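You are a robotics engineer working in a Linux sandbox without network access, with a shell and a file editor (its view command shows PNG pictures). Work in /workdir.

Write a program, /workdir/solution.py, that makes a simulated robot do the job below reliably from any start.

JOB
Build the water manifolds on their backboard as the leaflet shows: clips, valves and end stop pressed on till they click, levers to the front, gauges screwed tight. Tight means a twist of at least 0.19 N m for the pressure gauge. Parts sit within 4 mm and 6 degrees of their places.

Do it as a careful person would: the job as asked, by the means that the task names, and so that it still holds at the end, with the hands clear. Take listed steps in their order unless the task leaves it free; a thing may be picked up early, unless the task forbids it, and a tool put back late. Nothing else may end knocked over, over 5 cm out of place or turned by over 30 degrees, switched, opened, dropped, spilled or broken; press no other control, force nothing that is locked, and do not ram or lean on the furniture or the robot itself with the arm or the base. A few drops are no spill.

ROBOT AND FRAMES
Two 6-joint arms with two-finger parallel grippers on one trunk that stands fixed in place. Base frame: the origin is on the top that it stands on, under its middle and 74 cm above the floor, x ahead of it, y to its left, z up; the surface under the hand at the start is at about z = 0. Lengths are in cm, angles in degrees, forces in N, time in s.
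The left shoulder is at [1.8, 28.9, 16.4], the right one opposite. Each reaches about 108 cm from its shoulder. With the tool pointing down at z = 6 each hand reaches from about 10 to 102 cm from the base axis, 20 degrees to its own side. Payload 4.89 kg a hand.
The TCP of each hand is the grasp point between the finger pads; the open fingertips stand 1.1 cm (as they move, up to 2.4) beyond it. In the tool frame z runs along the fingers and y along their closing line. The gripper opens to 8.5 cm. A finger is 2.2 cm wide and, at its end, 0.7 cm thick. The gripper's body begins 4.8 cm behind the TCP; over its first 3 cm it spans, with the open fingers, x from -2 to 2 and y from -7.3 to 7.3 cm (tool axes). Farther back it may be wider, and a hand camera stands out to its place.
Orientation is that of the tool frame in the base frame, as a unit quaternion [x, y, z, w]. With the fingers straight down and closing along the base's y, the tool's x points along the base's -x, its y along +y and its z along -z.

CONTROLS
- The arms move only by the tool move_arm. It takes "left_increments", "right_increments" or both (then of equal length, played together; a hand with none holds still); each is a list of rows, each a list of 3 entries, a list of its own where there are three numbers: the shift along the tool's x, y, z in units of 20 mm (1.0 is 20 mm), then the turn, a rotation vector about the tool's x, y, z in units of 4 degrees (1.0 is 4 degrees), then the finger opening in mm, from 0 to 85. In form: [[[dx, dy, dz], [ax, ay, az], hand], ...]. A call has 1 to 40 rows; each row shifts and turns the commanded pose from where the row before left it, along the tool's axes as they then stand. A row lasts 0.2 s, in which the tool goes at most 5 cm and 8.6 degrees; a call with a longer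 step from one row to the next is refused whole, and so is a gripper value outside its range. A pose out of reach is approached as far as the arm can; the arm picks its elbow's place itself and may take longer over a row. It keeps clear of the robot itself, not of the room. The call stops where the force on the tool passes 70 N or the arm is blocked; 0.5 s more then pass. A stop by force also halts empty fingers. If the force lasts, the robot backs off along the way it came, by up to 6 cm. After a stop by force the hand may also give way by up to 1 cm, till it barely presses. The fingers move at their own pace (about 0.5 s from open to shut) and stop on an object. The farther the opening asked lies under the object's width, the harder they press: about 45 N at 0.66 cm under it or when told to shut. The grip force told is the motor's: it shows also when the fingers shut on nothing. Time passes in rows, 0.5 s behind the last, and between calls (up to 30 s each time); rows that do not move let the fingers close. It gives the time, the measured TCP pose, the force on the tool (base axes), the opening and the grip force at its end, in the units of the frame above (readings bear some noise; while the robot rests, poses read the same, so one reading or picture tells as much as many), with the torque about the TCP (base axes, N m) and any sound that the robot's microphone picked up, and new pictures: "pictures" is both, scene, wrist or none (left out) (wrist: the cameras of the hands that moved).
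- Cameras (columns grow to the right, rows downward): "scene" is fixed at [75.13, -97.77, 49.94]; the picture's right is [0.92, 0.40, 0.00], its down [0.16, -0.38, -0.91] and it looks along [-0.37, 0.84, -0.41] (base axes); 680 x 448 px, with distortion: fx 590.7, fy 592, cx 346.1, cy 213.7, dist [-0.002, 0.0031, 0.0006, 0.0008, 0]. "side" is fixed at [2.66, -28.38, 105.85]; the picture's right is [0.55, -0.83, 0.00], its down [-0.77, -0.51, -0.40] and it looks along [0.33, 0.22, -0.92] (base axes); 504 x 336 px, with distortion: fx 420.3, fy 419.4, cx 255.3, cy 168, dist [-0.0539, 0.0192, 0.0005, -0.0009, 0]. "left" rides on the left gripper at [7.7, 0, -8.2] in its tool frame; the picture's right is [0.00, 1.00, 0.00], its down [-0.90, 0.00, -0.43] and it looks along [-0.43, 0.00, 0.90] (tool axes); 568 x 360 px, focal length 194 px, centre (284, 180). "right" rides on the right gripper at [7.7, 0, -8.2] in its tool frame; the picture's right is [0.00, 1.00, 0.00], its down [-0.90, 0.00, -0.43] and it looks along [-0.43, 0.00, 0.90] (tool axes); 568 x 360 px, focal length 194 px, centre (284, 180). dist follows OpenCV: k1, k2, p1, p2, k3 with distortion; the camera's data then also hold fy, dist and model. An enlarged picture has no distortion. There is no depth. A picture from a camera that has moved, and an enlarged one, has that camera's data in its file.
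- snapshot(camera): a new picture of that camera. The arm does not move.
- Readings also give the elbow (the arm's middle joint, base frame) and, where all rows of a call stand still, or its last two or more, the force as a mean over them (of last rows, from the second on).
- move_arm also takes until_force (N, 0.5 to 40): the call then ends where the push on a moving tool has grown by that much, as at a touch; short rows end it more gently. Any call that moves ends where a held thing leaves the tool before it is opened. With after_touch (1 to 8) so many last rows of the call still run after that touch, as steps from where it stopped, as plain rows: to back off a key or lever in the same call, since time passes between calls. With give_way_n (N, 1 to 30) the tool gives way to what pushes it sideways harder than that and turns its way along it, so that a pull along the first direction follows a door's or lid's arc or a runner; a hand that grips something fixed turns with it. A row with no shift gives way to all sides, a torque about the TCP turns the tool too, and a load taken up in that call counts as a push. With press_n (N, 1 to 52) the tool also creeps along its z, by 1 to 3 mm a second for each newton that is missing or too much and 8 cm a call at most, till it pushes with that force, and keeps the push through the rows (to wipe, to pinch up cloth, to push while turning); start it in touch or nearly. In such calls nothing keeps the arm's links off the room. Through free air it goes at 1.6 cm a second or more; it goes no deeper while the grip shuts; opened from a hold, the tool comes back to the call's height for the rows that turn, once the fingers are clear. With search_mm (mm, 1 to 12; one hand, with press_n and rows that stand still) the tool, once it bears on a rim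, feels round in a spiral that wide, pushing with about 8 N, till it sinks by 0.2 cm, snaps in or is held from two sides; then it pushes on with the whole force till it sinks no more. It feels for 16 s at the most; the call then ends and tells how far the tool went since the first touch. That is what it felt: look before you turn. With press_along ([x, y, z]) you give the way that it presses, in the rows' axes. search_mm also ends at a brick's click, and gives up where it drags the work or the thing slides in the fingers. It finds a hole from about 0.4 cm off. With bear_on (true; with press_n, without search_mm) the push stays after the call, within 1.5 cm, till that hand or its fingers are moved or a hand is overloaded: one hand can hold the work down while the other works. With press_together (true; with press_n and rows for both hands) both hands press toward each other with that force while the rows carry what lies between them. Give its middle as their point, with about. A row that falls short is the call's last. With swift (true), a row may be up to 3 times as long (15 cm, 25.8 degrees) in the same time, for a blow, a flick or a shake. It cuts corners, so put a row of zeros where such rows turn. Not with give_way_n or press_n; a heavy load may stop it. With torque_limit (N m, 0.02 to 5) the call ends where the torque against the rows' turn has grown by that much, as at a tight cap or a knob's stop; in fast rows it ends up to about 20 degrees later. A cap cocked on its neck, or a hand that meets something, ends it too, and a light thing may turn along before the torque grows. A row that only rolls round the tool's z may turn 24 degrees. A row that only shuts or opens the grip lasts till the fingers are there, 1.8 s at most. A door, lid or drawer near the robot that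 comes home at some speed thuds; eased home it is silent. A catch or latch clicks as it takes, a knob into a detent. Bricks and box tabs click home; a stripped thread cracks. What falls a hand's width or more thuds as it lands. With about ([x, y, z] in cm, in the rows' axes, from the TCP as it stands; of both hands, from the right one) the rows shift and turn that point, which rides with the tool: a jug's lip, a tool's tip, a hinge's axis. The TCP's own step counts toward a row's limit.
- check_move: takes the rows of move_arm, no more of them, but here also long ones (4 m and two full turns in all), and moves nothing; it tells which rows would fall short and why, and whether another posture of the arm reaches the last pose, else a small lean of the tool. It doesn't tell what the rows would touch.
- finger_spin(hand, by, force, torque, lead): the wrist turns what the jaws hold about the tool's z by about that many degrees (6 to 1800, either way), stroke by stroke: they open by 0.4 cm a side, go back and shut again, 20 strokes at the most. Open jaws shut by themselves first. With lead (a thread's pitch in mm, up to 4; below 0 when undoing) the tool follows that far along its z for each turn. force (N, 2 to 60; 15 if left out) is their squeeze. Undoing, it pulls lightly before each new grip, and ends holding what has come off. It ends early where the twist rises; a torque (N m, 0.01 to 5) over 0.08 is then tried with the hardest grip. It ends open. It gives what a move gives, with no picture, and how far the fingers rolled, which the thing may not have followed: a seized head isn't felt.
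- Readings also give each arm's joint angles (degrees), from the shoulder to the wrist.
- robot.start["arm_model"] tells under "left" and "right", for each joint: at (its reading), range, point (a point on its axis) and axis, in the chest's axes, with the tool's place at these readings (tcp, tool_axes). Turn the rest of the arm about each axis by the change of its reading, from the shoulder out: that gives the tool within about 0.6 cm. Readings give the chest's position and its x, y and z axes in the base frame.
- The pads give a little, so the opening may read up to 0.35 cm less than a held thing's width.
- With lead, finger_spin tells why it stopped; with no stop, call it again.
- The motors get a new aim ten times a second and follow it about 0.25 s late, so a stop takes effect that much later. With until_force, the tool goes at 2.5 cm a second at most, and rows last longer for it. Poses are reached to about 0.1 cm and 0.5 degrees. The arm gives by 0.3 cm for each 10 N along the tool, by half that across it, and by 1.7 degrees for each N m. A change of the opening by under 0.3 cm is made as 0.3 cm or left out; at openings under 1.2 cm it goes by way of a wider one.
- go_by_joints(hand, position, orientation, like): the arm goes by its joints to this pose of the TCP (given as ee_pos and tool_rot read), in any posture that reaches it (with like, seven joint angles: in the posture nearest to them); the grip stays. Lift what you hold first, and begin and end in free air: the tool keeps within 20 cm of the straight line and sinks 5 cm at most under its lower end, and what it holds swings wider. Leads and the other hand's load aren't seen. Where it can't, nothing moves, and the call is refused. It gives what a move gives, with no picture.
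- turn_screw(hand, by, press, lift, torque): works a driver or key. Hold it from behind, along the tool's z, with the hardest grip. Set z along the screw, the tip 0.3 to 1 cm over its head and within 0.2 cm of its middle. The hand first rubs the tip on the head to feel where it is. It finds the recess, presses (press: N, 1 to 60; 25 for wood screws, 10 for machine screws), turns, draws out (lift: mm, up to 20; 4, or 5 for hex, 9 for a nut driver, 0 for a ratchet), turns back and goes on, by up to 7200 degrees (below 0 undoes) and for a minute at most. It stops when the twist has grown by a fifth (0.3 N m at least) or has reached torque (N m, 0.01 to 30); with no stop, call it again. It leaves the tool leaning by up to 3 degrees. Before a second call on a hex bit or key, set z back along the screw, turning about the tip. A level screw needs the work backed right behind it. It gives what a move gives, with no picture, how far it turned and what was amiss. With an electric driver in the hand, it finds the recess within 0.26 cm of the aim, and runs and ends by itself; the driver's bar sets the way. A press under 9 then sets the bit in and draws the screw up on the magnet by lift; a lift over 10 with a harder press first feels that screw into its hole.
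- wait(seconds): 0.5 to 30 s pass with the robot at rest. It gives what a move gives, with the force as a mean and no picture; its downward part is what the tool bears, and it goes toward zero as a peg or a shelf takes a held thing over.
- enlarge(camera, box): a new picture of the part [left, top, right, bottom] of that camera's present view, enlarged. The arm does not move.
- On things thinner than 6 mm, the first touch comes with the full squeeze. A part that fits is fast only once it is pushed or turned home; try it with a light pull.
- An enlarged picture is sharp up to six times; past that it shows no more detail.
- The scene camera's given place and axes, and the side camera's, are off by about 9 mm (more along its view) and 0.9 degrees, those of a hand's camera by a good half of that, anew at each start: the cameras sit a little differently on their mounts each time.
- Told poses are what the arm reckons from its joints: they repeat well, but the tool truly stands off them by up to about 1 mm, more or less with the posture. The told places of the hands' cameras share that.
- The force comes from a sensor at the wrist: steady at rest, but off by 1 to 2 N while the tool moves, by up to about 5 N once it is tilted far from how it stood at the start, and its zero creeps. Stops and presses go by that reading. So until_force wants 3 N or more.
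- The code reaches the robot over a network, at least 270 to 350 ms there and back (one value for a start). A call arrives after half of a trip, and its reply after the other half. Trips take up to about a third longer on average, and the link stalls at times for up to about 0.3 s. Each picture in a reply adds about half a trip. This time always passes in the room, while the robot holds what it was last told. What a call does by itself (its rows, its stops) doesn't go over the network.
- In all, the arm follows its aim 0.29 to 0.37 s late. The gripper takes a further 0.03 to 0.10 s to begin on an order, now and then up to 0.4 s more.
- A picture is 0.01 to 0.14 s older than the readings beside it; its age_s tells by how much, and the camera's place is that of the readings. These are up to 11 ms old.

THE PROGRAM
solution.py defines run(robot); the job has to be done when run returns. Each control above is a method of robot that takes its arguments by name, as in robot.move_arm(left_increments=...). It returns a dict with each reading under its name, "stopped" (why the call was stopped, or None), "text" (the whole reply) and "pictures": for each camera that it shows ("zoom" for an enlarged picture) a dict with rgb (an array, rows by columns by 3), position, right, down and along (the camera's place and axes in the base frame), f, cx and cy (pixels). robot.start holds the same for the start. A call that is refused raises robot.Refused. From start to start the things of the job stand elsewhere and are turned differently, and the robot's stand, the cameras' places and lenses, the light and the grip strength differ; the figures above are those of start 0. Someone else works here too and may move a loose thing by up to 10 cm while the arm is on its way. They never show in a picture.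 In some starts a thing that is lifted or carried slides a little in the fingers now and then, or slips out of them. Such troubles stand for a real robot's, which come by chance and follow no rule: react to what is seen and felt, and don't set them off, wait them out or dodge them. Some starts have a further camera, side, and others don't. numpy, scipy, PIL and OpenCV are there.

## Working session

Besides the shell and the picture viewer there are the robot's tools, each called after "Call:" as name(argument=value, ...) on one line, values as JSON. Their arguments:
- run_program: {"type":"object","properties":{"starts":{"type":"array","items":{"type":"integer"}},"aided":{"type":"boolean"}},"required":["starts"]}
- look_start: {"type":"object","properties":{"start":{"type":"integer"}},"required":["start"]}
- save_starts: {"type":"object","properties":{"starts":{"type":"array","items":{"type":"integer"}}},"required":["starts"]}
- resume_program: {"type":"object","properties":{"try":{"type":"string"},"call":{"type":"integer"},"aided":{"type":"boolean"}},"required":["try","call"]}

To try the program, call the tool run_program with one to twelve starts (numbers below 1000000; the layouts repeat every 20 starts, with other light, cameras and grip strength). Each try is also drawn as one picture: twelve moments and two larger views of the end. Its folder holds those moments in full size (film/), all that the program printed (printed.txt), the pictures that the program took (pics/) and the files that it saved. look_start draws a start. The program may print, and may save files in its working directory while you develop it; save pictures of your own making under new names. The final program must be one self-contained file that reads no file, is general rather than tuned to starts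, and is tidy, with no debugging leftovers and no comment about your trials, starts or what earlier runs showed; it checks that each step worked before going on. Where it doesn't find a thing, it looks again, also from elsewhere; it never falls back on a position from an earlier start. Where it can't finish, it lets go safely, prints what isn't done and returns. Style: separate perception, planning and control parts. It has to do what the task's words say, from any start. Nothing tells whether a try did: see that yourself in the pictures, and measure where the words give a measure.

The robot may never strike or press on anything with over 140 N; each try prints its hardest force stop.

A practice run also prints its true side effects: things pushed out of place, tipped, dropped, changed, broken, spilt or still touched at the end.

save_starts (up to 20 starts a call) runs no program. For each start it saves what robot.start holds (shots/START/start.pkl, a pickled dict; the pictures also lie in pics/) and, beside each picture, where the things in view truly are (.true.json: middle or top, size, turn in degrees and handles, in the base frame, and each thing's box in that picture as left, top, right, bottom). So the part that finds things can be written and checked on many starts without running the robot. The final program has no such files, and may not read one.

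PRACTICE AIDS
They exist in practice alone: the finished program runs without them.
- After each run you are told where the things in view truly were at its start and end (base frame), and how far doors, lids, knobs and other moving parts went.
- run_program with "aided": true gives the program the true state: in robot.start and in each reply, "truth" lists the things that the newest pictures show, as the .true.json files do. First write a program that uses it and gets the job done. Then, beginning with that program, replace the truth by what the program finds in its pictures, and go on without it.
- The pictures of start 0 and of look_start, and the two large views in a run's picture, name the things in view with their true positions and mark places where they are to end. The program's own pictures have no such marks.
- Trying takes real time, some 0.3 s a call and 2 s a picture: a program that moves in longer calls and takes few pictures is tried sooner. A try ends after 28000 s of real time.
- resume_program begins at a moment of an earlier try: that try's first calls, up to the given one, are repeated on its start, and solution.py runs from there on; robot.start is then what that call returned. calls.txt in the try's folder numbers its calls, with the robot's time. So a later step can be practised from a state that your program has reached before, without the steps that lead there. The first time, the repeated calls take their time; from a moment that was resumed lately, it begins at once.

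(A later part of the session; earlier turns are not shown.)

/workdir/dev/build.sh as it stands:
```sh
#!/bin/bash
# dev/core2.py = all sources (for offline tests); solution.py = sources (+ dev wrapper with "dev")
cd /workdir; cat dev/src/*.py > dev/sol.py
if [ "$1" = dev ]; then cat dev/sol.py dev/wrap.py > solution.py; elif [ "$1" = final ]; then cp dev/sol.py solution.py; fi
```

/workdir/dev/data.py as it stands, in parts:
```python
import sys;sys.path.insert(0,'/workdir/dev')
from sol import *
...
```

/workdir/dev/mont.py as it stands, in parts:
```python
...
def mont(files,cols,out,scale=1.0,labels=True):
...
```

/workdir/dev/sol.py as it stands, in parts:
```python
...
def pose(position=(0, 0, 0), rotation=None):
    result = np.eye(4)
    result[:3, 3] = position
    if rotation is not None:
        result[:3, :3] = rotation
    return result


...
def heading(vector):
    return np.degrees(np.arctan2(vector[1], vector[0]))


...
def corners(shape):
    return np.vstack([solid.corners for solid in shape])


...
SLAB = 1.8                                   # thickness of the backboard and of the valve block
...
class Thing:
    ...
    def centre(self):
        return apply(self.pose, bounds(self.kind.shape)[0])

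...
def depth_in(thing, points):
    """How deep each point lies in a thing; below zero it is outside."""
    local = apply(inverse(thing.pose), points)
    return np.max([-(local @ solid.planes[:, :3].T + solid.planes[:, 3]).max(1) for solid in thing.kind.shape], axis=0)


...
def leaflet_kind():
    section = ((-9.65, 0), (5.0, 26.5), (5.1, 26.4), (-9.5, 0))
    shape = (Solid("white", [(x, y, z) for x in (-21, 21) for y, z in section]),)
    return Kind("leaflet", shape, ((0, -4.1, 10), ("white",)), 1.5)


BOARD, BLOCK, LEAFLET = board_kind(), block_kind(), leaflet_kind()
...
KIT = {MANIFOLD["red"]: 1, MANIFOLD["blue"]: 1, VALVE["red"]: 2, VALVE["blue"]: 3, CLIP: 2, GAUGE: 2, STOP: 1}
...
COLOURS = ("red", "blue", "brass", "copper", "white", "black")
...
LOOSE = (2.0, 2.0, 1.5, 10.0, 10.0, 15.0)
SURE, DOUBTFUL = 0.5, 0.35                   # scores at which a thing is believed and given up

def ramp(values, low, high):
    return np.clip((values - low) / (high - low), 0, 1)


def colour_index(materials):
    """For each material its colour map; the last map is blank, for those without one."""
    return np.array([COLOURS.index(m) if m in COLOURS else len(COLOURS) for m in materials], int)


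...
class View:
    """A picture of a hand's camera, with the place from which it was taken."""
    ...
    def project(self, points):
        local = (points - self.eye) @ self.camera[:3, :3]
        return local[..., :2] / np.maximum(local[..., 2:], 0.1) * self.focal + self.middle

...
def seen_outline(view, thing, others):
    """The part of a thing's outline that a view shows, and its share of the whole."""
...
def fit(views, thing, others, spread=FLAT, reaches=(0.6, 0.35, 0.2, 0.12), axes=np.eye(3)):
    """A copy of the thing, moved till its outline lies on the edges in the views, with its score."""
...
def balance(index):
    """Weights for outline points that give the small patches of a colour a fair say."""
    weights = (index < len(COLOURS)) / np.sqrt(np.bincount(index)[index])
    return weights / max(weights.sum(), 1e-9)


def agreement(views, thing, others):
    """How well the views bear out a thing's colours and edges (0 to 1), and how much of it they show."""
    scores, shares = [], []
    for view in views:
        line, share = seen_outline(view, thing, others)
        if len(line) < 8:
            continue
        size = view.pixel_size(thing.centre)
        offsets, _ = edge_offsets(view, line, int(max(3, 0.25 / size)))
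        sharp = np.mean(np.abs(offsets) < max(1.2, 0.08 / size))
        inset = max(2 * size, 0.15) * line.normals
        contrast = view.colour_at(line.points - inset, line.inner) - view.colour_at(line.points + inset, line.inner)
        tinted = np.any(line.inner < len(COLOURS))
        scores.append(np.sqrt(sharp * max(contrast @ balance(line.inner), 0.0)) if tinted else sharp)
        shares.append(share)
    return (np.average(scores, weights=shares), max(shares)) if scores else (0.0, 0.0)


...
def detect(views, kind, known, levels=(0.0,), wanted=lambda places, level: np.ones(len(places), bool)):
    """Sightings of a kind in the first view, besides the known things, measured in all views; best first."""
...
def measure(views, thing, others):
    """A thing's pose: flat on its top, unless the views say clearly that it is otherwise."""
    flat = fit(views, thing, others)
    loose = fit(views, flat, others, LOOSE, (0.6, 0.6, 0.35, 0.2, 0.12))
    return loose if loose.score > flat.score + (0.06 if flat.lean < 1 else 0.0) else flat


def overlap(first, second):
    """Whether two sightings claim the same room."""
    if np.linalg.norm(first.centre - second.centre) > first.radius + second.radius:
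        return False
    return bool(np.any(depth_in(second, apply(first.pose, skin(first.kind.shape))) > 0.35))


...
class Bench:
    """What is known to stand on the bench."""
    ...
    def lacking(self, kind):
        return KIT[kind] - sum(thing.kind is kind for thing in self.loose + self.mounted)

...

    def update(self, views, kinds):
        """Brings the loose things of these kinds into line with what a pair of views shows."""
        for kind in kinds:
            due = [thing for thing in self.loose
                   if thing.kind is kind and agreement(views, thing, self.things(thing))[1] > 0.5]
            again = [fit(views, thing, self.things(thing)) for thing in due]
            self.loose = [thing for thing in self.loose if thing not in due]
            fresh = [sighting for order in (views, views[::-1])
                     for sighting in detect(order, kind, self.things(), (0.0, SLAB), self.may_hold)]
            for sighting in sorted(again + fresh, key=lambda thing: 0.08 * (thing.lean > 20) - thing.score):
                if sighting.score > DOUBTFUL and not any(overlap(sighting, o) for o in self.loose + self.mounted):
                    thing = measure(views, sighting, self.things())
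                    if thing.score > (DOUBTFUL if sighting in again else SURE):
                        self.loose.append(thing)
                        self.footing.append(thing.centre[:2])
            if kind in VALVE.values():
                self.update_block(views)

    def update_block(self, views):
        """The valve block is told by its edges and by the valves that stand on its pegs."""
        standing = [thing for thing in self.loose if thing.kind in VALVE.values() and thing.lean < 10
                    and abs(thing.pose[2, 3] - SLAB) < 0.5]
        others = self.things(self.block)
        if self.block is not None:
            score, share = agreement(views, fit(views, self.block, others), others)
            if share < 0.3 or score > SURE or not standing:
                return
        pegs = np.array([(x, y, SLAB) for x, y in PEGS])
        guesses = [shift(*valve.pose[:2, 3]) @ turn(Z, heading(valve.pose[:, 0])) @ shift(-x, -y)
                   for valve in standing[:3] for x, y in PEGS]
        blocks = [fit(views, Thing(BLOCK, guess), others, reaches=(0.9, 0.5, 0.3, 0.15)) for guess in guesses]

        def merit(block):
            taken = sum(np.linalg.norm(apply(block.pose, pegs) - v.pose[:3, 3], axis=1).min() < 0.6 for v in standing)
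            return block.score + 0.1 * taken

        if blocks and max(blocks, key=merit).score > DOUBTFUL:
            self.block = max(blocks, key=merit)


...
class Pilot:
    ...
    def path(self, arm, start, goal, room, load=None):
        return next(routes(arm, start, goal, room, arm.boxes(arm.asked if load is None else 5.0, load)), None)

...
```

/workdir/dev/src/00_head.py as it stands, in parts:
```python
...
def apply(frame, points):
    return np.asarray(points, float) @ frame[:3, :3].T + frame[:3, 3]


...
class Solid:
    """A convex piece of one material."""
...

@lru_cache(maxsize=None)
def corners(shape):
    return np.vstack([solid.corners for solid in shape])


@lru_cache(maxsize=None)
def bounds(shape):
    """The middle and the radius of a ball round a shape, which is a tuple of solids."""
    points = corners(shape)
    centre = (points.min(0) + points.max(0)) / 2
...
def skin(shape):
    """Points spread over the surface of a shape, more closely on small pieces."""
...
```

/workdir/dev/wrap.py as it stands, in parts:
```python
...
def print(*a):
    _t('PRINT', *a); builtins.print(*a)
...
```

```bash
cd /workdir && cat dev/src/50_job.py
```

```text
# ======================================================================================
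# Job
# ======================================================================================

ATTEMPTS = 8
TIGHT = 0.26                                 # N m asked of the wrist, for a margin over the 0.19 needed
THREAD_LEAD = 2.5                            # mm a turn
SURVEY = ((-34, 0), (0, -19), (33, -12), (35, 7))                # places round the board, in its frame
FARTHER = ((0, 0), (-26, -22), (-52, 0), (52, -4), (-36, 18), (38, 22), (22, -32), (-12, -34), (50, -24))


@dataclass(eq=False)
class Step:
    """One part of the leaflet: what goes where, and by which means it is made fast."""
    name: str
    kind: Kind
    means: str
    place: np.ndarray                        # in the board's frame, or in that of the step it is built on
    on: "Step" = None
    thing: Thing = None                      # the part, once it is fast


def leaflet_steps():
    tubes = {colour: Step(kind.name, kind, "lay", shift(0, SADDLE_Y[colour], SADDLE_Z))
             for colour, kind in MANIFOLD.items()}
    clips = [Step(f"{side} clip", CLIP, "press", shift(x, 0, CLIP_Z))
             for side, x in (("left", -SADDLE_X), ("right", SADDLE_X))]
    outlets = {"red": (VALVE["red"], VALVE["red"], STOP), "blue": (VALVE["blue"],) * 3}
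    fittings = [Step(f"{kind.name} on outlet {k + 1}", kind, "press", shift(STUB_X[k], 0, STUB_SEAT), tubes[colour])
                for colour in tubes for k, kind in enumerate(outlets[colour])]
    gauges = [Step(f"gauge on the {tube.name}", GAUGE, "screw", shift(PORT_X, 0, PORT_SEAT), tube)
              for tube in tubes.values()]
    return [*tubes.values(), *clips, *fittings, *gauges]


def deviation(thing, seat):
    """How a thing is off its seat: sideways, in height, in tilt and in heading."""
    local = inverse(seat) @ thing.pose
    twist = 0.0 if thing.kind.round else abs(wrap(heading(local[:, 0])))
    return (np.hypot(*local[:2, 3]), local[2, 3], angle_between(local[:3, 2], Z),
            min(twist, 180 - twist) if thing.kind is CLIP else twist)


class Builder:
    def __init__(self, robot):
        self.link, self.bench = Link(robot), Bench()
        self.pilot = Pilot(self.link, self.bench)
        self.steps = leaflet_steps()
        self.trouble = []                    # places near which a lost thing should be
        self.rounds = 0                      # searches so far; each looks from other sides

    # ---- getting to know the bench

    def get_ready(self):
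        arms = self.pilot.arms
        for arm in arms:
            arm.move([raised(arm.tool, max(42 - arm.tool[2, 3], 0))])
        self.pilot.astray.clear()
        self.find_board([arm for arm in arms if not arm.flipped])
        for arm in [arm for arm in arms if arm.flipped]:
            stances = [downward((40, y * np.sign(arm.linkage.base[1]), 44), 180) for y in (30, 40, 50)]
            if not any(self.bench.wall_gap(tool[None, :3, 3])[0] > 20 and arm.unflip(tool) for tool in stances):
                arms.remove(arm)
        self.pilot.astray.update(arms)
        self.find_leaflet()
        for arm in sorted(arms, key=lambda arm: np.linalg.norm(arm.linkage.base - self.bench.board.centre)):
            self.calibrate(arm)
        for place in SURVEY:
            self.scan(self.on_board(*place), 56)

    def on_board(self, x, y, z=2.0):
        return apply(self.bench.board.pose, (x, y, z))

    def find_board(self, arms):
        for (x, y, yaw), arm in itertools.product(((34, 14, 180), (42, 20, 140), (42, 20, 220), (30, 28, 180)), arms):
            if self.pilot.travel(arm, downward((x, y * np.sign(arm.linkage.base[1]), 42), yaw)):
                for glimpse in detect([arm.view()], BOARD, [])[:2]:
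                    close = [arm.view(glimpse.centre, 64)]
                    board = max([fit(close, glimpse, []), *detect(close, BOARD, [])], key=lambda thing: thing.score)
                    if board.score > SURE + 0.05:
                        self.bench.board = board
                        return
        raise Setback("the backboard wasn't found")

    def find_leaflet(self):
        """The leaflet stands behind the board; till it is seen, the whole space there is taken for it."""
        board = self.bench.board

        def behind(places, _):
            x, y, _ = apply(inverse(board.pose), places).T
            return (np.abs(x) < 25) & (y > 10) & (y < WALL_Y - 4)

        self.bench.leaflet = Thing(LEAFLET, board.pose @ shift(y=19))
        for side in (0, 30, -30):
            views, _ = self.pilot.look(self.on_board(0, 13, 14), 66, yaw=heading(-board.pose[:, 1]) + side)
            for leaflet in detect(views, LEAFLET, [], wanted=behind):
                if leaflet.score > SURE and angle_between(leaflet.pose[:3, 1], board.pose[:3, 1]) < 35:
                    self.bench.leaflet = leaflet
                    return

    def calibrate(self, arm):
        """Finds how a hand's camera sits, and ties the arm's reckoning to the board."""
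        bench, views = self.bench, []
        inward = heading(arm.linkage.base - bench.board.centre)
        for x, height, side in ((0, 34, 0), (-12, 21, 75), (12, 30, 110), (12, 21, -75), (-12, 30, -110), (0, 23, 0)):
            for slack in (1.0, 0.7, 0.4):
                if self.pilot.travel(arm, viewpoint(arm, self.on_board(x, -1, 3), height, inward + side * slack)):
                    views.append(arm.view(self.on_board(x / 2, 0, 3), 1.45 * height))
                    break
        mount, board = calibrate(views, bench.board, [bench.leaflet], arm.mount) if views else (None, None)
        if len(views) < 3 or board.score < SURE:
            raise Setback(f"the {arm.side} camera couldn't be calibrated")
        arm.mount = mount
        if bench.footing:
            arm.offset = bench.board.pose[:3, 3] - board.pose[:3, 3]
        else:
            bench.board = board
            bench.footing.append(board.centre[:2])

    def scan(self, target, span, arms=None, yaw=None):
        """Looks at a place and notes the loose things there."""
        views, arm = self.pilot.look(target, span, arms, yaw)
        self.bench.update(views, [kind for kind in KIT if sum(t.kind is kind for t in self.bench.mounted) < KIT[kind]])
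        return views, arm

    def search(self, kind):
        """Looks for a thing of a kind: where it was lost, then all over the bench, from new sides each time."""
        self.rounds += 1
        near = [thing.centre for thing in self.bench.loose if thing.kind in VALVE.values()][:1]
        block = [self.bench.block.centre] if self.bench.block else near
        places = [(place, span) for span in (36, 56) for place in self.trouble[::-1]]
        places += [(place, 36) for place in block if kind is STOP or kind in VALVE.values()]
        places += [(self.on_board(*place), 52) for place in SURVEY + FARTHER]
        for place, span in places:
            try:
                self.scan(place, span, yaw=180 + 75 * ((self.rounds + 1) % 3 - 1))
            except Setback:
                continue
            if any(thing.kind is kind for thing in self.bench.loose):
                return
        raise Setback(f"no {kind.name} was found")

    def inspect(self, thing, arms):
        """A close look at a loose thing; gives it as now measured, with the views and the arm."""
        views, arm = self.scan(thing.centre, 24 + 1.3 * thing.radius, arms, self.across(thing))
        self.trouble = [thing.centre]
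        found = [other for other in self.bench.loose if other.kind is thing.kind and other is not thing
                 and np.linalg.norm(other.centre - thing.centre) < 3]
        if thing in self.bench.loose:
            self.bench.loose.remove(thing)
        if not found:
            raise Setback(f"the {thing.kind.name} isn't where it was")
        return min(found, key=lambda other: np.linalg.norm(other.centre - thing.centre)), views, arm

    def across(self, thing):
        """For a long thing, the heading of a hand whose picture it crosses from left to right."""
        if thing.kind not in MANIFOLD.values():
            return None
        return heading(thing.pose[:, 0]) + (90 if thing.pose[1, 0] > 0 else -90)

    # ---- handling

    def pick(self, thing, grasp, views):
        """Takes a thing, after a last look from right above it."""
        arm, bench = grasp.limb, self.bench
        if not self.pilot.travel(arm, raised(grasp.tool, HOVER)):
            raise Setback(f"there is no way to the {thing.kind.name}")
        view, others = arm.view(thing.centre, 10 + 2 * thing.radius), bench.things(thing)
        if agreement([view], thing, others)[1] > 0.3:
            latest = fit([*views, view], thing, others, reaches=(0.3, 0.15, 0.12))
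            if agreement([view], latest, others)[0] < DOUBTFUL:
                raise Setback(f"the {thing.kind.name} has moved")
            grasp.tool = shift(*(latest.centre - thing.centre)) @ grasp.tool
            if not thing.kind.round:
                grasp.tool = twisted(pose(latest.centre), (0, 0, 0, *rotation_vector(
                    latest.pose[:3, :3] @ thing.pose[:3, :3].T))) @ grasp.tool
            thing.pose = latest.pose
        arm.set_opening(grasp.opening)
        arm.feel(raised(grasp.tool, 3.0), 7, 0.5)
        if arm.tool[2, 3] > grasp.tool[2, 3] + 3.3 or arm.feel(grasp.tool, 7, 0.3) > 0.3:
            raise Setback(f"the fingers met something on the way to the {thing.kind.name}")
        load = grasp.load(thing)
        missed = (inverse(arm.tool) @ grasp.tool)[:3, 3] * (1, 0, 1)
        arm.set_opening(SHUT)
        if abs(arm.opening - grasp.width + 0.05) > 0.4:
            arm.set_opening(grasp.opening)
            raise Setback(f"the fingers didn't shut on the {thing.kind.name}")
        bench.loose.remove(thing)
        arm.load = Thing(thing.kind, shift(*missed) @ load.pose)
        return self.held_pose(arm, arm.load)

    def held_pose(self, arm, guess):
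        """The held thing as the hand's camera sees it, posed in the tool frame."""
        thing = Thing(guess.kind, arm.tool @ guess.pose)
        view = arm.view(apply(arm.tool, (0, 0, 2.5)), 15 + 0.6 * thing.radius)
        thing = fit([view], thing, [], (0.5, 0.05, 0.5, 0.5, 6, 6), (0.5, 0.3, 0.15, 0.1, 0.08), arm.tool[:3, :3])
        return Thing(thing.kind, inverse(arm.tool) @ thing.pose, thing.score)

    def carry(self, arm, goal, first_sight):
        """Brings the held thing over its goal and gives the tool pose that sets it there."""
        width = arm.opening
        arrived = self.pilot.travel(arm, raised(goal @ inverse(arm.load.pose), HOVER / 2))
        if arm.opening < width - 0.5:
            raise Setback(f"the {arm.load.kind.name} slipped out of the fingers")
        if not arrived:
            raise Setback(f"there is no way for the {arm.load.kind.name}")
        sight = self.held_pose(arm, first_sight)
        slide = sight.pose @ inverse(first_sight.pose)
        points = apply(first_sight.pose, corners(sight.kind.shape))
        if np.linalg.norm(apply(slide, points) - points, axis=1).max() > 0.2 and sight.score > DOUBTFUL:
            arm.load.pose = slide @ arm.load.pose
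        return goal @ inverse(arm.load.pose)

    def let_go(self, arm):
        """Opens the fingers a little and draws the hand straight up."""
        if arm.asked == SHUT:
            arm.set_opening(arm.opening + 1.0)
        arm.load = None
        arm.move([raised(arm.tool, HOVER)], 2.0)

    def put_down(self, arm, tool):
        arm.move([raised(tool, 1.5)], 1.5)
        arm.feel(raised(tool, -1.0), 4, 0.15)
        self.bench.loose.append(Thing(arm.load.kind, arm.tool @ arm.load.pose))
        self.let_go(arm)

    def clear(self, thing, arm, views):
        """Stands a thing up on a bare spot or moves it there; failing that, moves its nearest neighbour."""
        for arms in ([arm], [other for other in self.pilot.arms if other is not arm]):
            plan = self.pilot.feasible(clearing_plans(arms, thing, self.bench, Room(self.bench, thing)), thing)
            if plan:
                grasp, goal = plan
                first_sight = self.pick(thing, grasp, views)
                self.put_down(grasp.limb, self.carry(grasp.limb, goal, first_sight))
                return True
        return False

    # ---- making fast

    def lay(self, arm, tool):
        arm.move([raised(tool, 3.4)], 1.5)
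        if arm.feel(raised(tool, -0.5), 8, 0.2) > 0.35:
            arm.press(12, search_mm=4)

    def press(self, arm, tool):
        clicks, mouth = self.link.clicks, 1.2 if arm.load.kind is CLIP else 1.9
        arm.move([raised(tool, mouth + 0.8)], 1.5)
        if arm.feel(raised(tool, -0.2), 6, 0.12) > mouth - 0.25:
            arm.press(20, search_mm=4)
        for force in (22, 36, 50):
            height = arm.tool[2, 3] - tool[2, 3]
            if height < (0.15 if self.link.clicks > clicks else -0.5):
                break
            arm.press(force)
        return self.link.clicks > clicks

    def screw(self, arm, tool):
        arm.move([raised(tool, 2.2)], 1.5)
        arm.feel(tool, 4, 0.12)
        return any(arm.screw(900, TIGHT, THREAD_LEAD) for _ in range(4))

    def push_home(self, step, thing, arm):
        """Presses on a part's top with the shut fingertips; tells whether it clicked."""
        clicks, room = self.link.clicks, Room(self.bench, thing)
        top = apply(thing.pose, (0, 0, corners(thing.kind.shape)[:, 2].max() + tip_reach(SHUT)))
        tools = [downward(top, heading(self.seat(step)[:, 0]) + yaw) for yaw in range(0, 360, 90)]
        for tool in sorted(tools, key=lambda tool: arm.effort(tool, room)):
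            if room.gap(raised(tool, -1.0), arm.boxes(SHUT)) > SNUG and self.pilot.travel(arm, raised(tool, 4)):
                arm.set_opening(SHUT)
                arm.feel(raised(tool, -1.0), 6, 0.2)
                for force in (30, 50):
                    arm.press(force)
                arm.move([raised(arm.tool, HOVER)], 2.0)
                break
        return self.link.clicks > clicks

    # ---- the steps

    def seat(self, step):
        return (self.bench.board.pose if step.on is None else step.on.thing.pose) @ step.place

    def sight_at_seat(self, step, arm):
        """The part of a step as it now sits on or near its seat; None if it isn't there."""
        seat = self.seat(step)
        ideal = Thing(step.kind, seat)
        views, _ = self.pilot.look(ideal.centre, 20 + 1.5 * ideal.radius, [arm], heading(-self.bench.board.pose[:, 1]))
        others = self.bench.things(step.thing)
        sights = [fit(views, Thing(step.kind, raised(seat, z)), others, LOOSE, (0.5, 0.3, 0.2, 0.12))
                  for z in (0.0, 0.9, 1.8)]
        best = max(sights, key=lambda thing: thing.score)
        return best if best.score > DOUBTFUL else None

    def attempt(self, step):
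        bench, pilot, seat = self.bench, self.pilot, self.seat(step)
        if not any(thing.kind is step.kind for thing in bench.loose):
            self.search(step.kind)
        thing = min((thing for thing in bench.loose if thing.kind is step.kind),
                    key=lambda thing: np.linalg.norm(thing.centre - seat[:3, 3]) + 100 * (thing.lean > 25))
        rough = pilot.feasible(mounting_plans(pilot.arms, thing, seat, Room(bench, thing)), thing)
        thing, views, arm = self.inspect(thing, [rough[0].limb] if rough else None)
        plan = pilot.feasible(mounting_plans([arm], thing, seat, Room(bench, thing)), thing)
        if plan is None:
            if not self.clear(thing, arm, views):
                raise Setback(f"the {thing.kind.name} can't be taken as it lies")
            return
        grasp, goal = plan
        first_sight = self.pick(thing, grasp, views)
        tool = self.carry(arm, goal, first_sight)
        self.trouble.append(seat[:3, 3])
        fast = getattr(self, step.means)(arm, tool) is not False
        self.let_go(arm)
        self.confirm(step, arm, fast)

    def confirm(self, step, arm, fast):
        """Checks by eye that a part sits in its place, and presses it home if it stands proud."""
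        seat = self.seat(step)
        for last in (False, True):
            thing = self.sight_at_seat(step, arm)
            if thing is None:
                raise Setback("it isn't on its seat")
            aside, height, tilt, twist = deviation(thing, seat)
            lined_up = aside < 0.35 and tilt < 6 and twist < 5.5
            if lined_up and abs(height) < 0.3 and (fast or last):
                if step.means == "lay":
                    seat = seat @ shift(x=np.clip((inverse(seat) @ thing.pose)[0, 3], -0.25, 0.25))
                step.thing = Thing(step.kind, seat)
                self.bench.mounted.append(step.thing)
                return
            self.bench.loose.append(thing)
            if last or step.means != "press" or not lined_up:
                raise Setback(f"it sits {aside:.1f} cm aside, {height:.1f} cm high and {max(tilt, twist):.0f} degrees off")
            fast = self.push_home(step, thing, arm)
            self.bench.loose.remove(thing)

    def recover(self):
        """Leaves both hands empty and clear; what one still holds is set down on a bare spot."""
        for arm in self.pilot.arms:
            if arm.load is not None and arm.opening < 0.5:
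                self.trouble.append(arm.tool[:3, 3] * (1, 1, 0) + 2 * Z)
            elif arm.load is not None:
                held, room = Thing(arm.load.kind, arm.tool @ arm.load.pose), Room(self.bench)
                grasp = Grasp(arm, arm.tool, arm.opening, arm.opening + 1.0, 0.0)
                spots = free_spots(self.bench, held, room)
                for goal in setting_down(grasp, arm.load, held.pose[:3, :3], spots, room):
                    if self.pilot.travel(arm, raised(goal @ inverse(arm.load.pose), HOVER / 2)):
                        self.put_down(arm, goal @ inverse(arm.load.pose))
                        break
            if arm.tool[2, 3] < 22 or arm.load is not None:
                self.let_go(arm)

    def build(self):
        self.get_ready()
        for step in self.steps:
            for _ in range(ATTEMPTS):
                try:
                    self.attempt(step)
                except Setback as setback:
                    print(f"{step.name}: {setback}")
                    self.recover()
                if step.thing is not None:
                    break
            else:
                return


def run(robot):
    builder = Builder(robot)
    try:
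        builder.build()
    except Setback as setback:
        print(f"stopped: {setback}")
    for arm in list(builder.pilot.astray):
        builder.pilot.park(arm)
    undone = [step.name for step in builder.steps if step.thing is None]
    print("not done: " + ", ".join(undone) if undone else "all steps done and checked")
```

```bash
cd /workdir && cat dev/data.py dev/mont.py && cat > dev/rp.py <<'EOF'
"""offline replay of runs/X/log.pkl"""
import sys, pickle, numpy as np, cv2
sys.path.insert(0, '/workdir/dev')
from sol import *
from mont import mont
np.set_printoptions(precision=2, suppress=True, linewidth=200)
KINDS = {k.name: k for k in [BOARD, BLOCK, LEAFLET, *KIT]}
def load(run):
    return pickle.load(open(f'/workdir/runs/{run}/log.pkl', 'rb'))['views']
def view(L, i, mount=None):
    d = L[i]
    return View(dict(rgb=cv2.imdecode(d['png'], 1), f=d['f'], cx=d['cx'], cy=d['cy']), d['tool'], d['opening'], d['mount'] if mount is None else mount)
def unp(t): return None if t is None else Thing(KINDS[t[0]], t[1], t[2])
def bench(L, i):
    b = L[i]['bench']
    return Bench(unp(b['board']), unp(b['leaflet']), unp(b['block']), [unp(t) for t in b['loose']], [unp(t) for t in b['mounted']], list(b['footing']))
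def th(t):
    return None if t is None else '%-13s c=%s yaw=%.1f lean=%.1f s=%.2f' % (t.kind.name, t.centre.round(2), heading(t.pose[:, 0]), t.lean, t.score)
def pic(v, things=(), text='', scale=1):
    im = cv2.resize(v.rgb[..., ::-1].copy(), None, fx=scale, fy=scale, interpolation=cv2.INTER_CUBIC)
    things = [t for t in things if t is not None]
    for t in things:
        line, _ = seen_outline(v, t, [o for o in things if o is not t])
        for p in (v.project(line.points) + .5) * scale - .5:
            cv2.circle(im, tuple(int(round(x)) for x in p), 0 if scale == 1 else 1, (0, 255, 0), -1)
    cv2.putText(im, text, (4, 16), 0, .5, (0, 255, 255), 1)
    return im
EOF
python - <<'EOF'
import sys; sys.path.insert(0,'/workdir/dev')
from rp import *
L=load('010_start0')
mont([pic(view(L,i),[],str(i)) for i in (16,17,18,19,20,22)],2,'/workdir/dev/m.png')
for t in L[17]['truth']: print(t)
EOF
```

```text
import sys;sys.path.insert(0,'/workdir/dev')
from sol import *
import pickle,time
from mont import mont
np.set_printoptions(precision=2,suppress=True,linewidth=170)
S9=[102,103,108,112,114,117,119,105,115,109]
def load9(s):
    L=pickle.load(open(f'/workdir/runs/009_start{s}/log.pkl','rb'));T=pickle.load(open(f'/workdir/runs/009_start{s}/truth.pkl','rb'))
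    M={};V=[]
    for e in L:
        tool=pose(e['p'],e['R'])
        M.setdefault(e['hand'],inverse(tool)@camera_pose(e['pic']))
        V.append(View(e['pic'],tool,e['width'],M[e['hand']]));V[-1].hand=e['hand']
    return V,T,M
def draw(v,things,text=''):
    im=v.rgb[:,:,::-1].copy()
    for t in things:
        line,_=seen_outline(v,t,[o for o in things if o is not t])
        for u in v.project(line.points): cv2.circle(im,(int(round(u[0])),int(round(u[1]))),0,(0,255,0) if t.score>SURE else (255,0,255),-1)
        u=v.project(t.centre)
        if len(line): cv2.putText(im,'%.2f'%t.score,(int(u[0])+8,int(u[1])),0,.4,(0,255,255))
    cv2.putText(im,text,(3,12),0,.45,(255,255,255))
    return im
import sys,cv2,numpy as np
def mont(files,cols,out,scale=1.0,labels=True):
    ims=[]
    for f in files:
        im=cv2.imread(f) if isinstance(f,str) else f
        if im is None: im=np.zeros((10,10,3),np.uint8)
        if scale!=1: im=cv2.resize(im,None,fx=scale,fy=scale,interpolation=cv2.INTER_AREA if scale<1 else cv2.INTER_CUBIC)
        if labels and isinstance(f,str): cv2.putText(im,'/'.join(f.split('/')[-3:]),(3,12),0,0.4,(0,255,255),1)
        ims.append(im)
    h=max(i.shape[0] for i in ims);w=max(i.shape[1] for i in ims)
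    rows=(len(ims)+cols-1)//cols
    M=np.zeros((rows*h,cols*w,3),np.uint8)
    for k,i in enumerate(ims):
        M[k//cols*h:k//cols*h+i.shape[0],k%cols*w:k%cols*w+i.shape[1]]=i
    cv2.imwrite(out,M)
if __name__=='__main__':
    mont(sys.argv[4:],int(sys.argv[2]),sys.argv[1],float(sys.argv[3]))
{'name': 'hot manifold', 'centre': [28.6, -19.3, 2.8], 'size': [35.0, 3.4, 5.5], 'yaw': -53.0, 'tilt': 0, 'foot_top_z': [0.0, 5.5]}
{'name': 'cold manifold', 'centre': [17.7, -24.8, 2.8], 'size': [35.0, 3.4, 5.5], 'yaw': -41.0, 'tilt': 0, 'foot_top_z': [0.0, 5.5]}
{'name': 'saddle clip', 'centre': [49.2, -29.8, 1.1], 'size': [2.0, 14.8, 2.2], 'yaw': -53.0, 'tilt': 0, 'foot_top_z': [0.0, 2.2]}
{'name': 'saddle clip', 'centre': [67.3, -24.0, 1.1], 'size': [2.0, 14.8, 2.2], 'yaw': -29.0, 'tilt': 0, 'foot_top_z': [0.0, 2.2]}
{'name': 'ball valve', 'centre': [14.1, 11.2, 6.0], 'size': [2.5, 3.4, 8.4], 'yaw': -24.0, 'tilt': 0, 'foot_top_z': [1.8, 10.2]}
{'name': 'ball valve', 'centre': [22.0, 14.3, 6.0], 'size': [2.5, 3.4, 8.4], 'yaw': -24.0, 'tilt': 0, 'foot_top_z': [1.8, 10.2]}
{'name': 'ball valve', 'centre': [18.9, 22.2, 6.0], 'size': [2.5, 3.4, 8.4], 'yaw': -24.0, 'tilt': 0, 'foot_top_z': [1.8, 10.2]}
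{'name': 'ball valve', 'centre': [19.6, 8.8, 6.0], 'size': [2.5, 3.4, 8.4], 'yaw': -24.0, 'tilt': 0, 'foot_top_z': [1.8, 10.2]}
{'name': 'ball valve', 'centre': [24.4, 19.8, 6.0], 'size': [2.5, 3.4, 8.4], 'yaw': -24.0, 'tilt': 0, 'foot_top_z': [1.8, 10.2]}
{'name': 'end stop', 'centre': [16.7, 17.1, 3.3], 'size': [2.5, 2.5, 3.0], 'yaw': -24.0, 'tilt': 0, 'foot_top_z': [1.8, 4.8]}
{'name': 'pressure gauge', 'centre': [52.0, -44.4, 2.1], 'size': [4.2, 4.2, 4.2], 'yaw': -71.0, 'tilt': 0, 'foot_top_z': [0.0, 4.2]}
{'name': 'pressure gauge', 'centre': [74.7, -37.7, 2.1], 'size': [4.2, 4.2, 4.2], 'yaw': -164.0, 'tilt': 0, 'foot_top_z': [0.0, 4.2]}
{'name': 'valve block', 'centre': [19.4, 15.9, 1.4], 'size': [12.5, 18.0, 2.8], 'yaw': -24.0, 'tilt': 0, 'foot_top_z': [0.0, 2.8]}
{'name': 'manifold leaflet', 'centre': [56.1, 2.2, 13.3], 'size': [42.0, 19.3, 26.5], 'yaw': -47.0, 'tilt': 0, 'foot_top_z': [0.0, 26.5]}
```

View /workdir/dev/m.png

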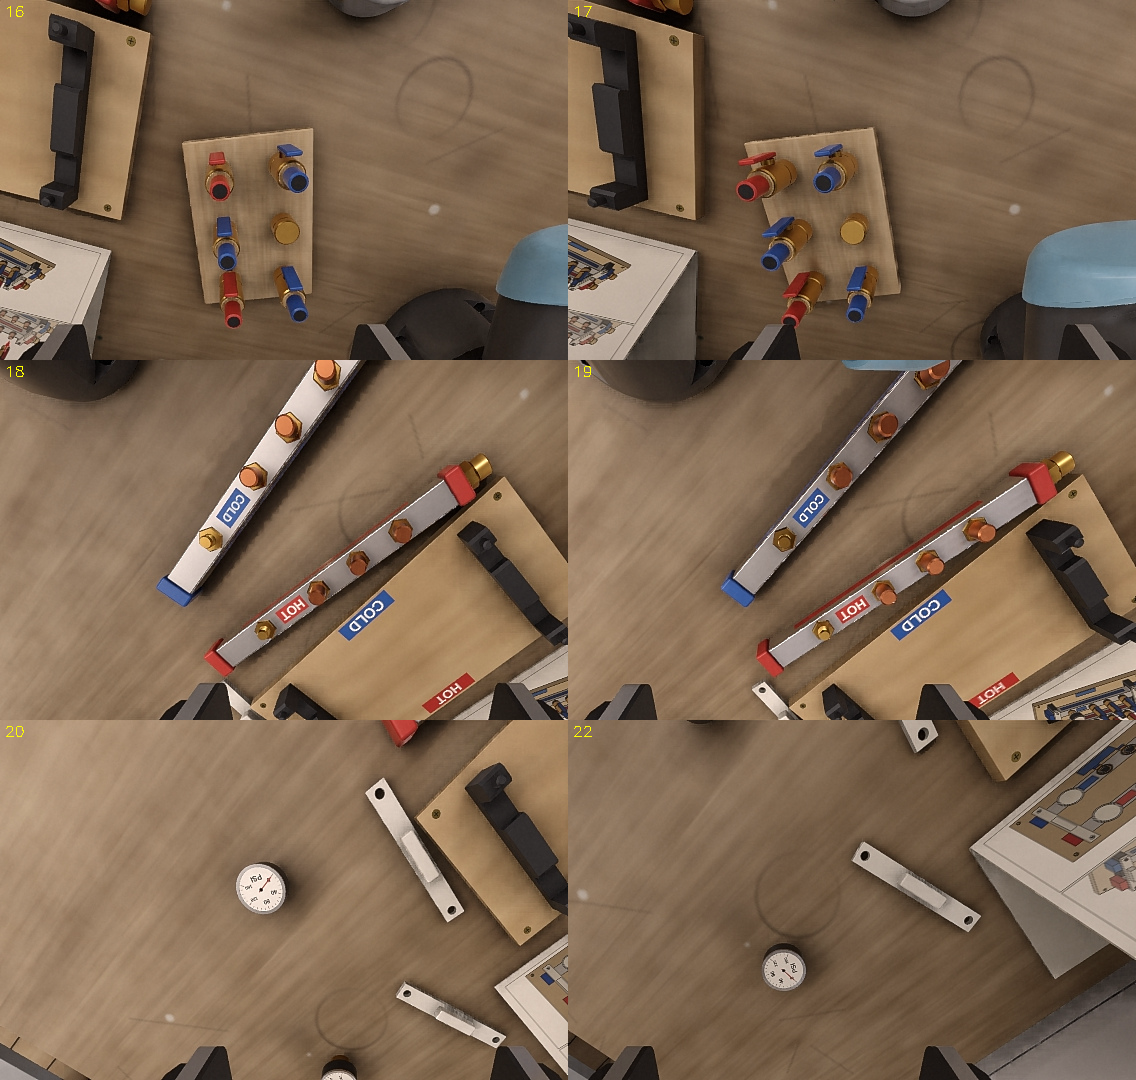

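```bash
cd /workdir && python - <<'EOF'
import re
def sub(f,a,b,n=1):
    s=open(f).read(); assert s.count(a)>=1,(f,a); open(f,'w').write(s.replace(a,b,n))
open('dev/ed.py','w').write('''def sub(f,a,b):
    f='/workdir/dev/src/'+{'h':'00_head','m':'10_models','p':'20_perception','l':'30_planning','c':'40_control','j':'50_job','w':'../wrap'}[f]+'.py'
    s=open(f).read(); assert s.count(a)==1,(f,s.count(a),a); open(f,'w').write(s.replace(a,b))
def between(f,a,b,new):
    """replace from the start of a up to (not including) b; b None = end"""
    f='/workdir/dev/src/'+{'h':'00_head','m':'10_models','p':'20_perception','l':'30_planning','c':'40_control','j':'50_job','w':'../wrap'}[f]+'.py'
    s=open(f).read(); assert s.count(a)==1,(f,s.count(a),a); i=s.index(a); j=len(s) if b is None else s.index(b,i+1)
    open(f,'w').write(s[:i]+new+s[j:])
''')
import sys; sys.path.insert(0,'dev')
from ed import *
s=open('dev/src/00_head.py').read()
s+='''

@lru_cache(maxsize=None)
def core(shape, depth=0.35):
    """Points that lie about this deep under the surface of a shape."""
    halves = [(solid, (solid.high - solid.low) / 2) for solid in shape]
    return np.vstack([solid.centre + (skin((solid,)) - solid.centre) * (1 - depth / half)
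                      for solid, half in halves if half.min() > depth])
'''
open('dev/src/00_head.py','w').write(s)
sub('p','''    return bool(np.any(depth_in(second, apply(first.pose, skin(first.kind.shape))) > 0.35))''',
'''    return bool(np.any(depth_in(second, apply(first.pose, core(first.kind.shape))) > 0))''')
sub('p','''        tinted = np.any(line.inner < len(COLOURS))
        scores.append(np.sqrt(sharp * max(contrast @ balance(line.inner), 0.0)) if tinted else sharp)
''','''        tinted = np.any(line.inner < len(COLOURS))
        score = np.sqrt(sharp * max(contrast @ balance(line.inner), 0.0)) if tinted else sharp
        telling = np.isin(line.inner, colour_index(thing.kind.anchor[1]))
        scores.append(score * ramp(contrast[telling].mean(), -0.1, 0.3) if telling.sum() > 5 else score)
''')
between('p','''    def update(self, views, kinds):''','''    def update_block(''','''    def update(self, views, kinds):
        """Brings the loose things into line with what a pair of views shows; looks for new ones of these kinds."""
        due = [thing for thing in self.loose if agreement(views, thing, self.things(thing))[1] > 0.5]
        again = [fit(views, thing, self.things(thing)) for thing in due]
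        self.loose = [thing for thing in self.loose if thing not in due]
        self.admit(views, again, PLAIN)
        for order in (views, views[::-1]):
            fresh = [sighting for kind in kinds if self.lacking(kind) > 0 or self.doubts(kind)
                     for sighting in detect(order, kind, self.things(), (0.0, SLAB), self.may_hold)]
            self.admit(views, again + fresh, SURE)
        self.admit(views, again, DOUBTFUL)
        self.update_block(views)

    def doubts(self, kind):
        return any(thing.kind is kind and thing.score < PLAIN for thing in self.loose)

    def admit(self, views, sightings, least):
        """Notes the sightings with at least this score, the best first, where nothing else is known to be."""
        for sighting in sorted(sightings, key=lambda thing: 0.08 * (thing.lean > 20) - thing.score):
            if sighting.score > least - 0.15 and not any(overlap(sighting, o) for o in self.loose + self.mounted):
                thing = measure(views, sighting, self.things())
                if thing.score > least:
                    self.loose.append(thing)
                    self.footing.append(thing.centre[:2])

''')
sub('p','SURE, DOUBTFUL = 0.5, 0.35                   # scores at which a thing is believed and given up','PLAIN, SURE, DOUBTFUL = 0.65, 0.5, 0.35      # scores at which a thing is settled, believed and given up')
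sub('m','''    section = ((-9.65, 0), (5.0, 26.5), (5.1, 26.4), (-9.5, 0))
    shape = (Solid("white", [(x, y, z) for x in (-21, 21) for y, z in section]),)
''','''    sections = {"white": ((-9.65, 0), (5.0, 26.5), (5.1, 26.4), (-9.5, 0)),
                "card": ((9.65, 0), (5.2, 26.2), (5.1, 26.2), (9.5, 0))}
    shape = tuple(Solid(material, [(x, y, z) for x in (-21, 21) for y, z in section])
                  for material, section in sections.items())
''')
EOF
dev/build.sh dev && cat > dev/t1.py <<'EOF'
from rp import *
import time
L=load(sys.argv[1]); ids=list(map(int,sys.argv[2:]))
b=bench(L,ids[0])
for i in ids:
    t=time.time(); b.update([view(L,i),view(L,i+1)],list(KIT)); print(i,'%.1fs'%(time.time()-t),len(b.loose))
for t in [b.block]+b.loose: print(th(t))
EOF
cd dev && python t1.py 010_start0 16 18 20 22
```

```text
16 5.4s 6
18 3.7s 9
20 1.6s 11
22 0.3s 12
valve block   c=[19.35 15.78  1.4 ] yaw=-23.7 lean=0.0 s=0.79
blue valve    c=[21.99 14.27  6.  ] yaw=-24.3 lean=0.0 s=0.82
red valve     c=[19.59  8.77  6.  ] yaw=-25.2 lean=0.0 s=0.81
end stop      c=[16.62 17.14  3.35] yaw=5.7 lean=4.0 s=0.88
blue valve    c=[18.89 22.17  6.01] yaw=-23.9 lean=0.0 s=0.79
red valve     c=[24.37 19.76  6.  ] yaw=-23.9 lean=0.0 s=0.76
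blue valve    c=[14.07 11.19  6.01] yaw=-23.6 lean=0.0 s=0.74
cold manifold c=[ 17.71 -24.82   2.75] yaw=-41.0 lean=0.0 s=0.73
hot manifold  c=[ 28.61 -19.32   2.75] yaw=-52.8 lean=0.0 s=0.71
clip          c=[ 49.24 -29.71   1.11] yaw=-53.1 lean=0.0 s=0.81
gauge         c=[ 51.98 -44.42   2.13] yaw=-2.9 lean=0.0 s=0.76
clip          c=[ 67.32 -24.04   1.11] yaw=151.2 lean=0.0 s=0.85
gauge         c=[ 74.77 -37.68   2.13] yaw=13.9 lean=0.0 s=0.66
```

```bash
cd /workdir && python - <<'EOF'
import sys; sys.path.insert(0,'dev')
from ed import *
between('p','''    def update(self, views, kinds):''','''    def update_block(''','''    def update(self, views):
        """Brings the loose things into line with what a pair of views shows."""
        due = [thing for thing in self.loose if agreement(views, thing, self.things(thing))[1] > 0.5]
        again = [fit(views, thing, self.things(thing)) for thing in due]
        self.loose = [thing for thing in self.loose if thing not in due]
        self.admit(views, again, PLAIN)
        kinds = [kind for kind in KIT if sum(thing.kind is kind for thing in self.mounted) < KIT[kind]]
        for order in (views, views[::-1]):
            fresh = [sighting for kind in kinds
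                     for sighting in detect(order, kind, self.things(), (0.0, SLAB), self.may_hold)]
            self.admit(views, again + fresh, SURE)
        self.admit(views, again, DOUBTFUL)
        self.update_block(views)

    def admit(self, views, sightings, least):
        """Notes the sightings that earn this score, the best first, where nothing else is known to be."""
        for sighting in sorted(sightings, key=lambda thing: 0.08 * (thing.lean > 20) - thing.score):
            needed = least if self.lacking(sighting.kind) > 0 else PLAIN
            if sighting.score > needed - 0.15 and not any(overlap(sighting, o) for o in self.loose + self.mounted):
                thing = measure(views, sighting, self.things())
                if thing.score > needed:
                    self.loose.append(thing)
                    self.footing.append(thing.centre[:2])

''')
sub('p','''    return loose if loose.score > flat.score + (0.06 if flat.lean < 1 else 0.0) else flat''',
'''    points = corners(thing.kind.shape)
    lifted = np.abs(apply(loose.pose, points) - apply(flat.pose, points))[:, 2].max()
    if flat.lean < 1:
        return loose if lifted > 0.3 and loose.score > flat.score + 0.06 else flat
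    return loose if loose.score > flat.score else flat''')
sub('j','''        self.bench.update(views, [kind for kind in KIT if sum(t.kind is kind for t in self.bench.mounted) < KIT[kind]])''','''        self.bench.update(views)''')
EOF
sed -i 's/,list(KIT))/)/' dev/t1.py; dev/build.sh dev && cd dev && python t1.py 010_start0 16 18 20 22 24 | head -8
```

```text
16 7.0s 6
18 4.7s 9
20 1.8s 12
22 0.7s 12
24 2.5s 12
valve block   c=[19.35 15.78  1.4 ] yaw=-23.7 lean=0.0 s=0.79
blue valve    c=[21.99 14.27  6.  ] yaw=-24.3 lean=0.0 s=0.82
red valve     c=[19.59  8.77  6.  ] yaw=-25.2 lean=0.0 s=0.81
```

Call:
run_program(starts=[0], aided=true)

```text
start 0: the program ran to its end; ended at 450 s after 277 calls; force stops 0; side effects: none; picture: runs/011_start0/film.png
truly, at the start (base frame, cm): hot manifold middle [28.6, -19.3, 2.8], turned -53.0 degrees; cold manifold middle [17.7, -24.8, 2.8], turned -41.0 degrees; saddle clip middle [49.2, -29.8, 1.1], turned -53.0 degrees; saddle clip middle [67.3, -24.0, 1.1], turned -29.0 degrees; ball valve middle [14.1, 11.2, 6.0], turned -24.0 degrees; ball valve middle [22.0, 14.3, 6.0], turned -24.0 degrees; ball valve middle [18.9, 22.2, 6.0], turned -24.0 degrees; ball valve middle [19.6, 8.8, 6.0], turned -24.0 degrees; ball valve middle [24.4, 19.8, 6.0], turned -24.0 degrees; end stop middle [16.7, 17.1, 3.3], turned -24.0 degrees; pressure gauge middle [52.0, -44.4, 2.1], turned -71.0 degrees; pressure gauge middle [74.7, -37.7, 2.1], turned -164.0 degrees; manifold leaflet middle [56.1, 2.2, 13.3], turned -47.0 degrees; valve block middle [19.4, 15.9, 1.4], turned -24.0 degrees
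truly, at the end (base frame, cm): hot manifold middle [40.8, -7.2, 5.7], turned -45.0 degrees; cold manifold middle [17.7, -24.8, 2.8], turned -41.0 degrees; saddle clip middle [49.2, -29.8, 1.1], turned -53.0 degrees; saddle clip middle [67.3, -24.0, 1.1], turned -29.0 degrees; ball valve middle [14.1, 11.2, 6.0], turned -24.0 degrees; ball valve middle [22.0, 14.3, 6.0], turned -24.0 degrees; ball valve middle [18.9, 22.2, 6.0], turned -24.0 degrees; ball valve middle [19.6, 8.8, 6.0], turned -24.0 degrees; ball valve middle [24.4, 19.8, 6.0], turned -24.0 degrees; end stop middle [16.7, 17.1, 3.3], turned -24.0 degrees; pressure gauge middle [52.0, -44.4, 2.1], turned -71.0 degrees; pressure gauge middle [74.7, -37.7, 2.1], turned -164.0 degrees; valve block middle [19.4, 15.9, 1.4], turned -24.0 degrees; manifold leaflet middle [56.1, 2.2, 13.3], turned -47.0 degrees
cold manifold: the cold manifold can't be taken as it lies
cold manifold: the cold manifold can't be taken as it lies
cold manifold: the cold manifold can't be taken as it lies
cold manifold: the cold manifold can't be taken as it lies
cold manifold: the cold manifold can't be taken as it lies
cold manifold: the cold manifold can't be taken as it lies
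cold manifold: the cold manifold can't be taken as it lies
cold manifold: the cold manifold can't be taken as it lies
not done: cold manifold, left clip, right clip, red valve on outlet 1, red valve on outlet 2, end stop on outlet 3, blue valve on outlet 1, blue valve on outlet 2, blue valve on outlet 3, gauge on the hot manifold, gauge on the cold manifold
cpu 38s views 47
```

```bash
cd /workdir && grep -v known runs/011_start0/trace.txt | cut -c1-250 | head -40
```

```text
[8 7s] board v1 backboard c=[ 38.6  -10.89   3.6 ] yaw=-45.0 lean=0.0 s=0.64
[19 19s] leaflet v3 leaflet c=[55.74  1.92 13.25] yaw=-47.3 lean=0.0 s=0.60
[45 61s] calib right v9 [ 7.15 -0.22 -8.01] off [0. 0. 0.] backboard c=[ 38.52 -10.98   3.6 ] yaw=-44.9 lean=0.0 s=0.88
[75 113s] calib left v15 [ 7.59 -0.46 -7.87] off [ 0.03 -0.01 -0.  ] backboard c=[ 38.52 -10.98   3.6 ] yaw=-44.9 lean=0.0 s=0.88
[87 134s]  scan right v17 [14. 13.  2.] 56 loose 6
[96 152s]  scan right v19 [ 25. -24.   2.] 56 loose 9
[105 169s]  scan right v21 [ 53. -43.   2.] 56 loose 13
[114 181s]  scan right v23 [ 68. -31.   2.] 56 loose 12
[114 181s] == attempt hot manifold
[127 200s]  scan left v25 [ 29. -19.   3.] 47 loose 12
[127 200s]  inspect hot manifold c=[ 28.64 -19.32   2.75] yaw=-52.6 lean=0.0 s=0.63 [('hot ma', [28.6, -19.3, 2.8], -53.0, 0)]
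[134 216s]    move_a l {'until_force': 7} p [28.44, -19.07, 6.32] F [-0.2, -0.4, 0.7] Mz 0.01 w 4.25   
[135 219s]    move_a l {'until_force': 7} p [28.39, -19.02, 3.41] F [0.5, 0.0, 0.5] Mz 0.01 w 4.25   
[137 220s]   held v27 d [-0.04  0.04  0.  ] rot [ 0.  -0.3 -0.1] s 0.86 nominal [ 28.64 -19.31   2.77] -52.8 [('hot ma', [28.6, -19.3, 2.8], -53.0, 0)]
[137 220s]  picked v27 left w 2.80/2.80 open 4.2 cost 0.0 hdg 127 tilt 0 [('hot ma', [28.6, -19.3, 2.8], -53.0, 0)]
[142 228s]   held v28 d [-0.05  0.04  0.02] rot [ 0.1 -0.2 -0.1] s 0.84 nominal [40.68 -7.14 10.17] -44.9 [('hot ma', [40.6, -7.1, 10.1], -45.0, 0)]
[142 228s]  carried; tool [40.45 -6.9   6.31]
[144 234s]    move_a l {'until_force': 8} p [40.42, -6.94, 6.34] F [-0.1, 1.0, -2.6] Mz 0.04 w 2.8 stopped in row 20 (left hand): the force on the tool changed by as much as was asked; the   
[145 252s]    move_a l {'press_n': 12, 'search_mm': 4} p [40.57, -6.99, 6.21] F [-1.9, 3.6, 4.1] Mz 1.01 w 2.8   
[158 271s]  seat v30 [0.21 0.03 0.32 0.31] 0.68 [('hot ma', [40.8, -7.2, 5.7], -45.0, 0)] ideal [40.71 -7.16  5.65]
[158 271s] == attempt cold manifold
[159 271s]    check: left hand would fall short: row 4, 5, 6 (row 4: the arm would meet the other arm; short by 2.8 cm and 6.0 degrees; another posture of the arm reaches 
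[160 271s]    check: left hand would fall short: row 4, 5, 6 (row 4: the arm would meet the other arm; short by 2.8 cm and 6.0 degrees; another posture of the arm reaches 
[172 288s]  scan right v32 [ 18. -25.   3.] 47 loose 11
[172 288s]  inspect cold manifold c=[ 17.68 -24.85   2.75] yaw=-40.9 lean=0.0 s=0.68 [('cold m', [17.7, -24.8, 2.8], -41.0, 0)]
[172 288s] PRINT cold manifold: the cold manifold can't be taken as it lies
[172 288s] == attempt cold manifold
[177 299s]    check: left hand would fall short: row 7, 8, 9, 10 (row 7: the arm would meet the other arm; short by 17.0 cm and 0.0 degrees; another posture of the arm rea
[178 299s]    check: left hand would fall short: row 7, 8, 9, 10 (row 7: the arm would meet the other arm; short by 15.9 cm and 0.0 degrees; another posture of the arm rea
[186 310s]  scan right v34 [ 18. -25.   3.] 47 loose 11
[186 310s]  inspect cold manifold c=[ 17.7  -24.86   2.75] yaw=-40.9 lean=0.0 s=0.67 [('cold m', [17.7, -24.8, 2.8], -41.0, 0)]
[186 310s] PRINT cold manifold: the cold manifold can't be taken as it lies
[186 310s] == attempt cold manifold
[191 320s]    check: left hand would fall short: row 7, 8, 9, 10 (row 7: the arm would meet the other arm; short by 17.0 cm and 0.0 degrees; another posture of the arm rea
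[192 320s]    check: left hand would fall short: row 7, 8, 9, 10 (row 7: the arm would meet the other arm; short by 15.9 cm and 0.0 degrees; another posture of the arm rea
[201 332s]  scan right v36 [ 18. -25.   3.] 47 loose 11
[201 332s]  inspect cold manifold c=[ 17.7  -24.87   2.75] yaw=-40.9 lean=0.0 s=0.69 [('cold m', [17.7, -24.8, 2.8], -41.0, 0)]
[201 332s] PRINT cold manifold: the cold manifold can't be taken as it lies
[201 332s] == attempt cold manifold
[206 343s]    check: left hand would fall short: row 7, 8, 9, 10 (row 7: the arm would meet the other arm; short by 17.0 cm and 0.0 degrees; another posture of the arm rea
```

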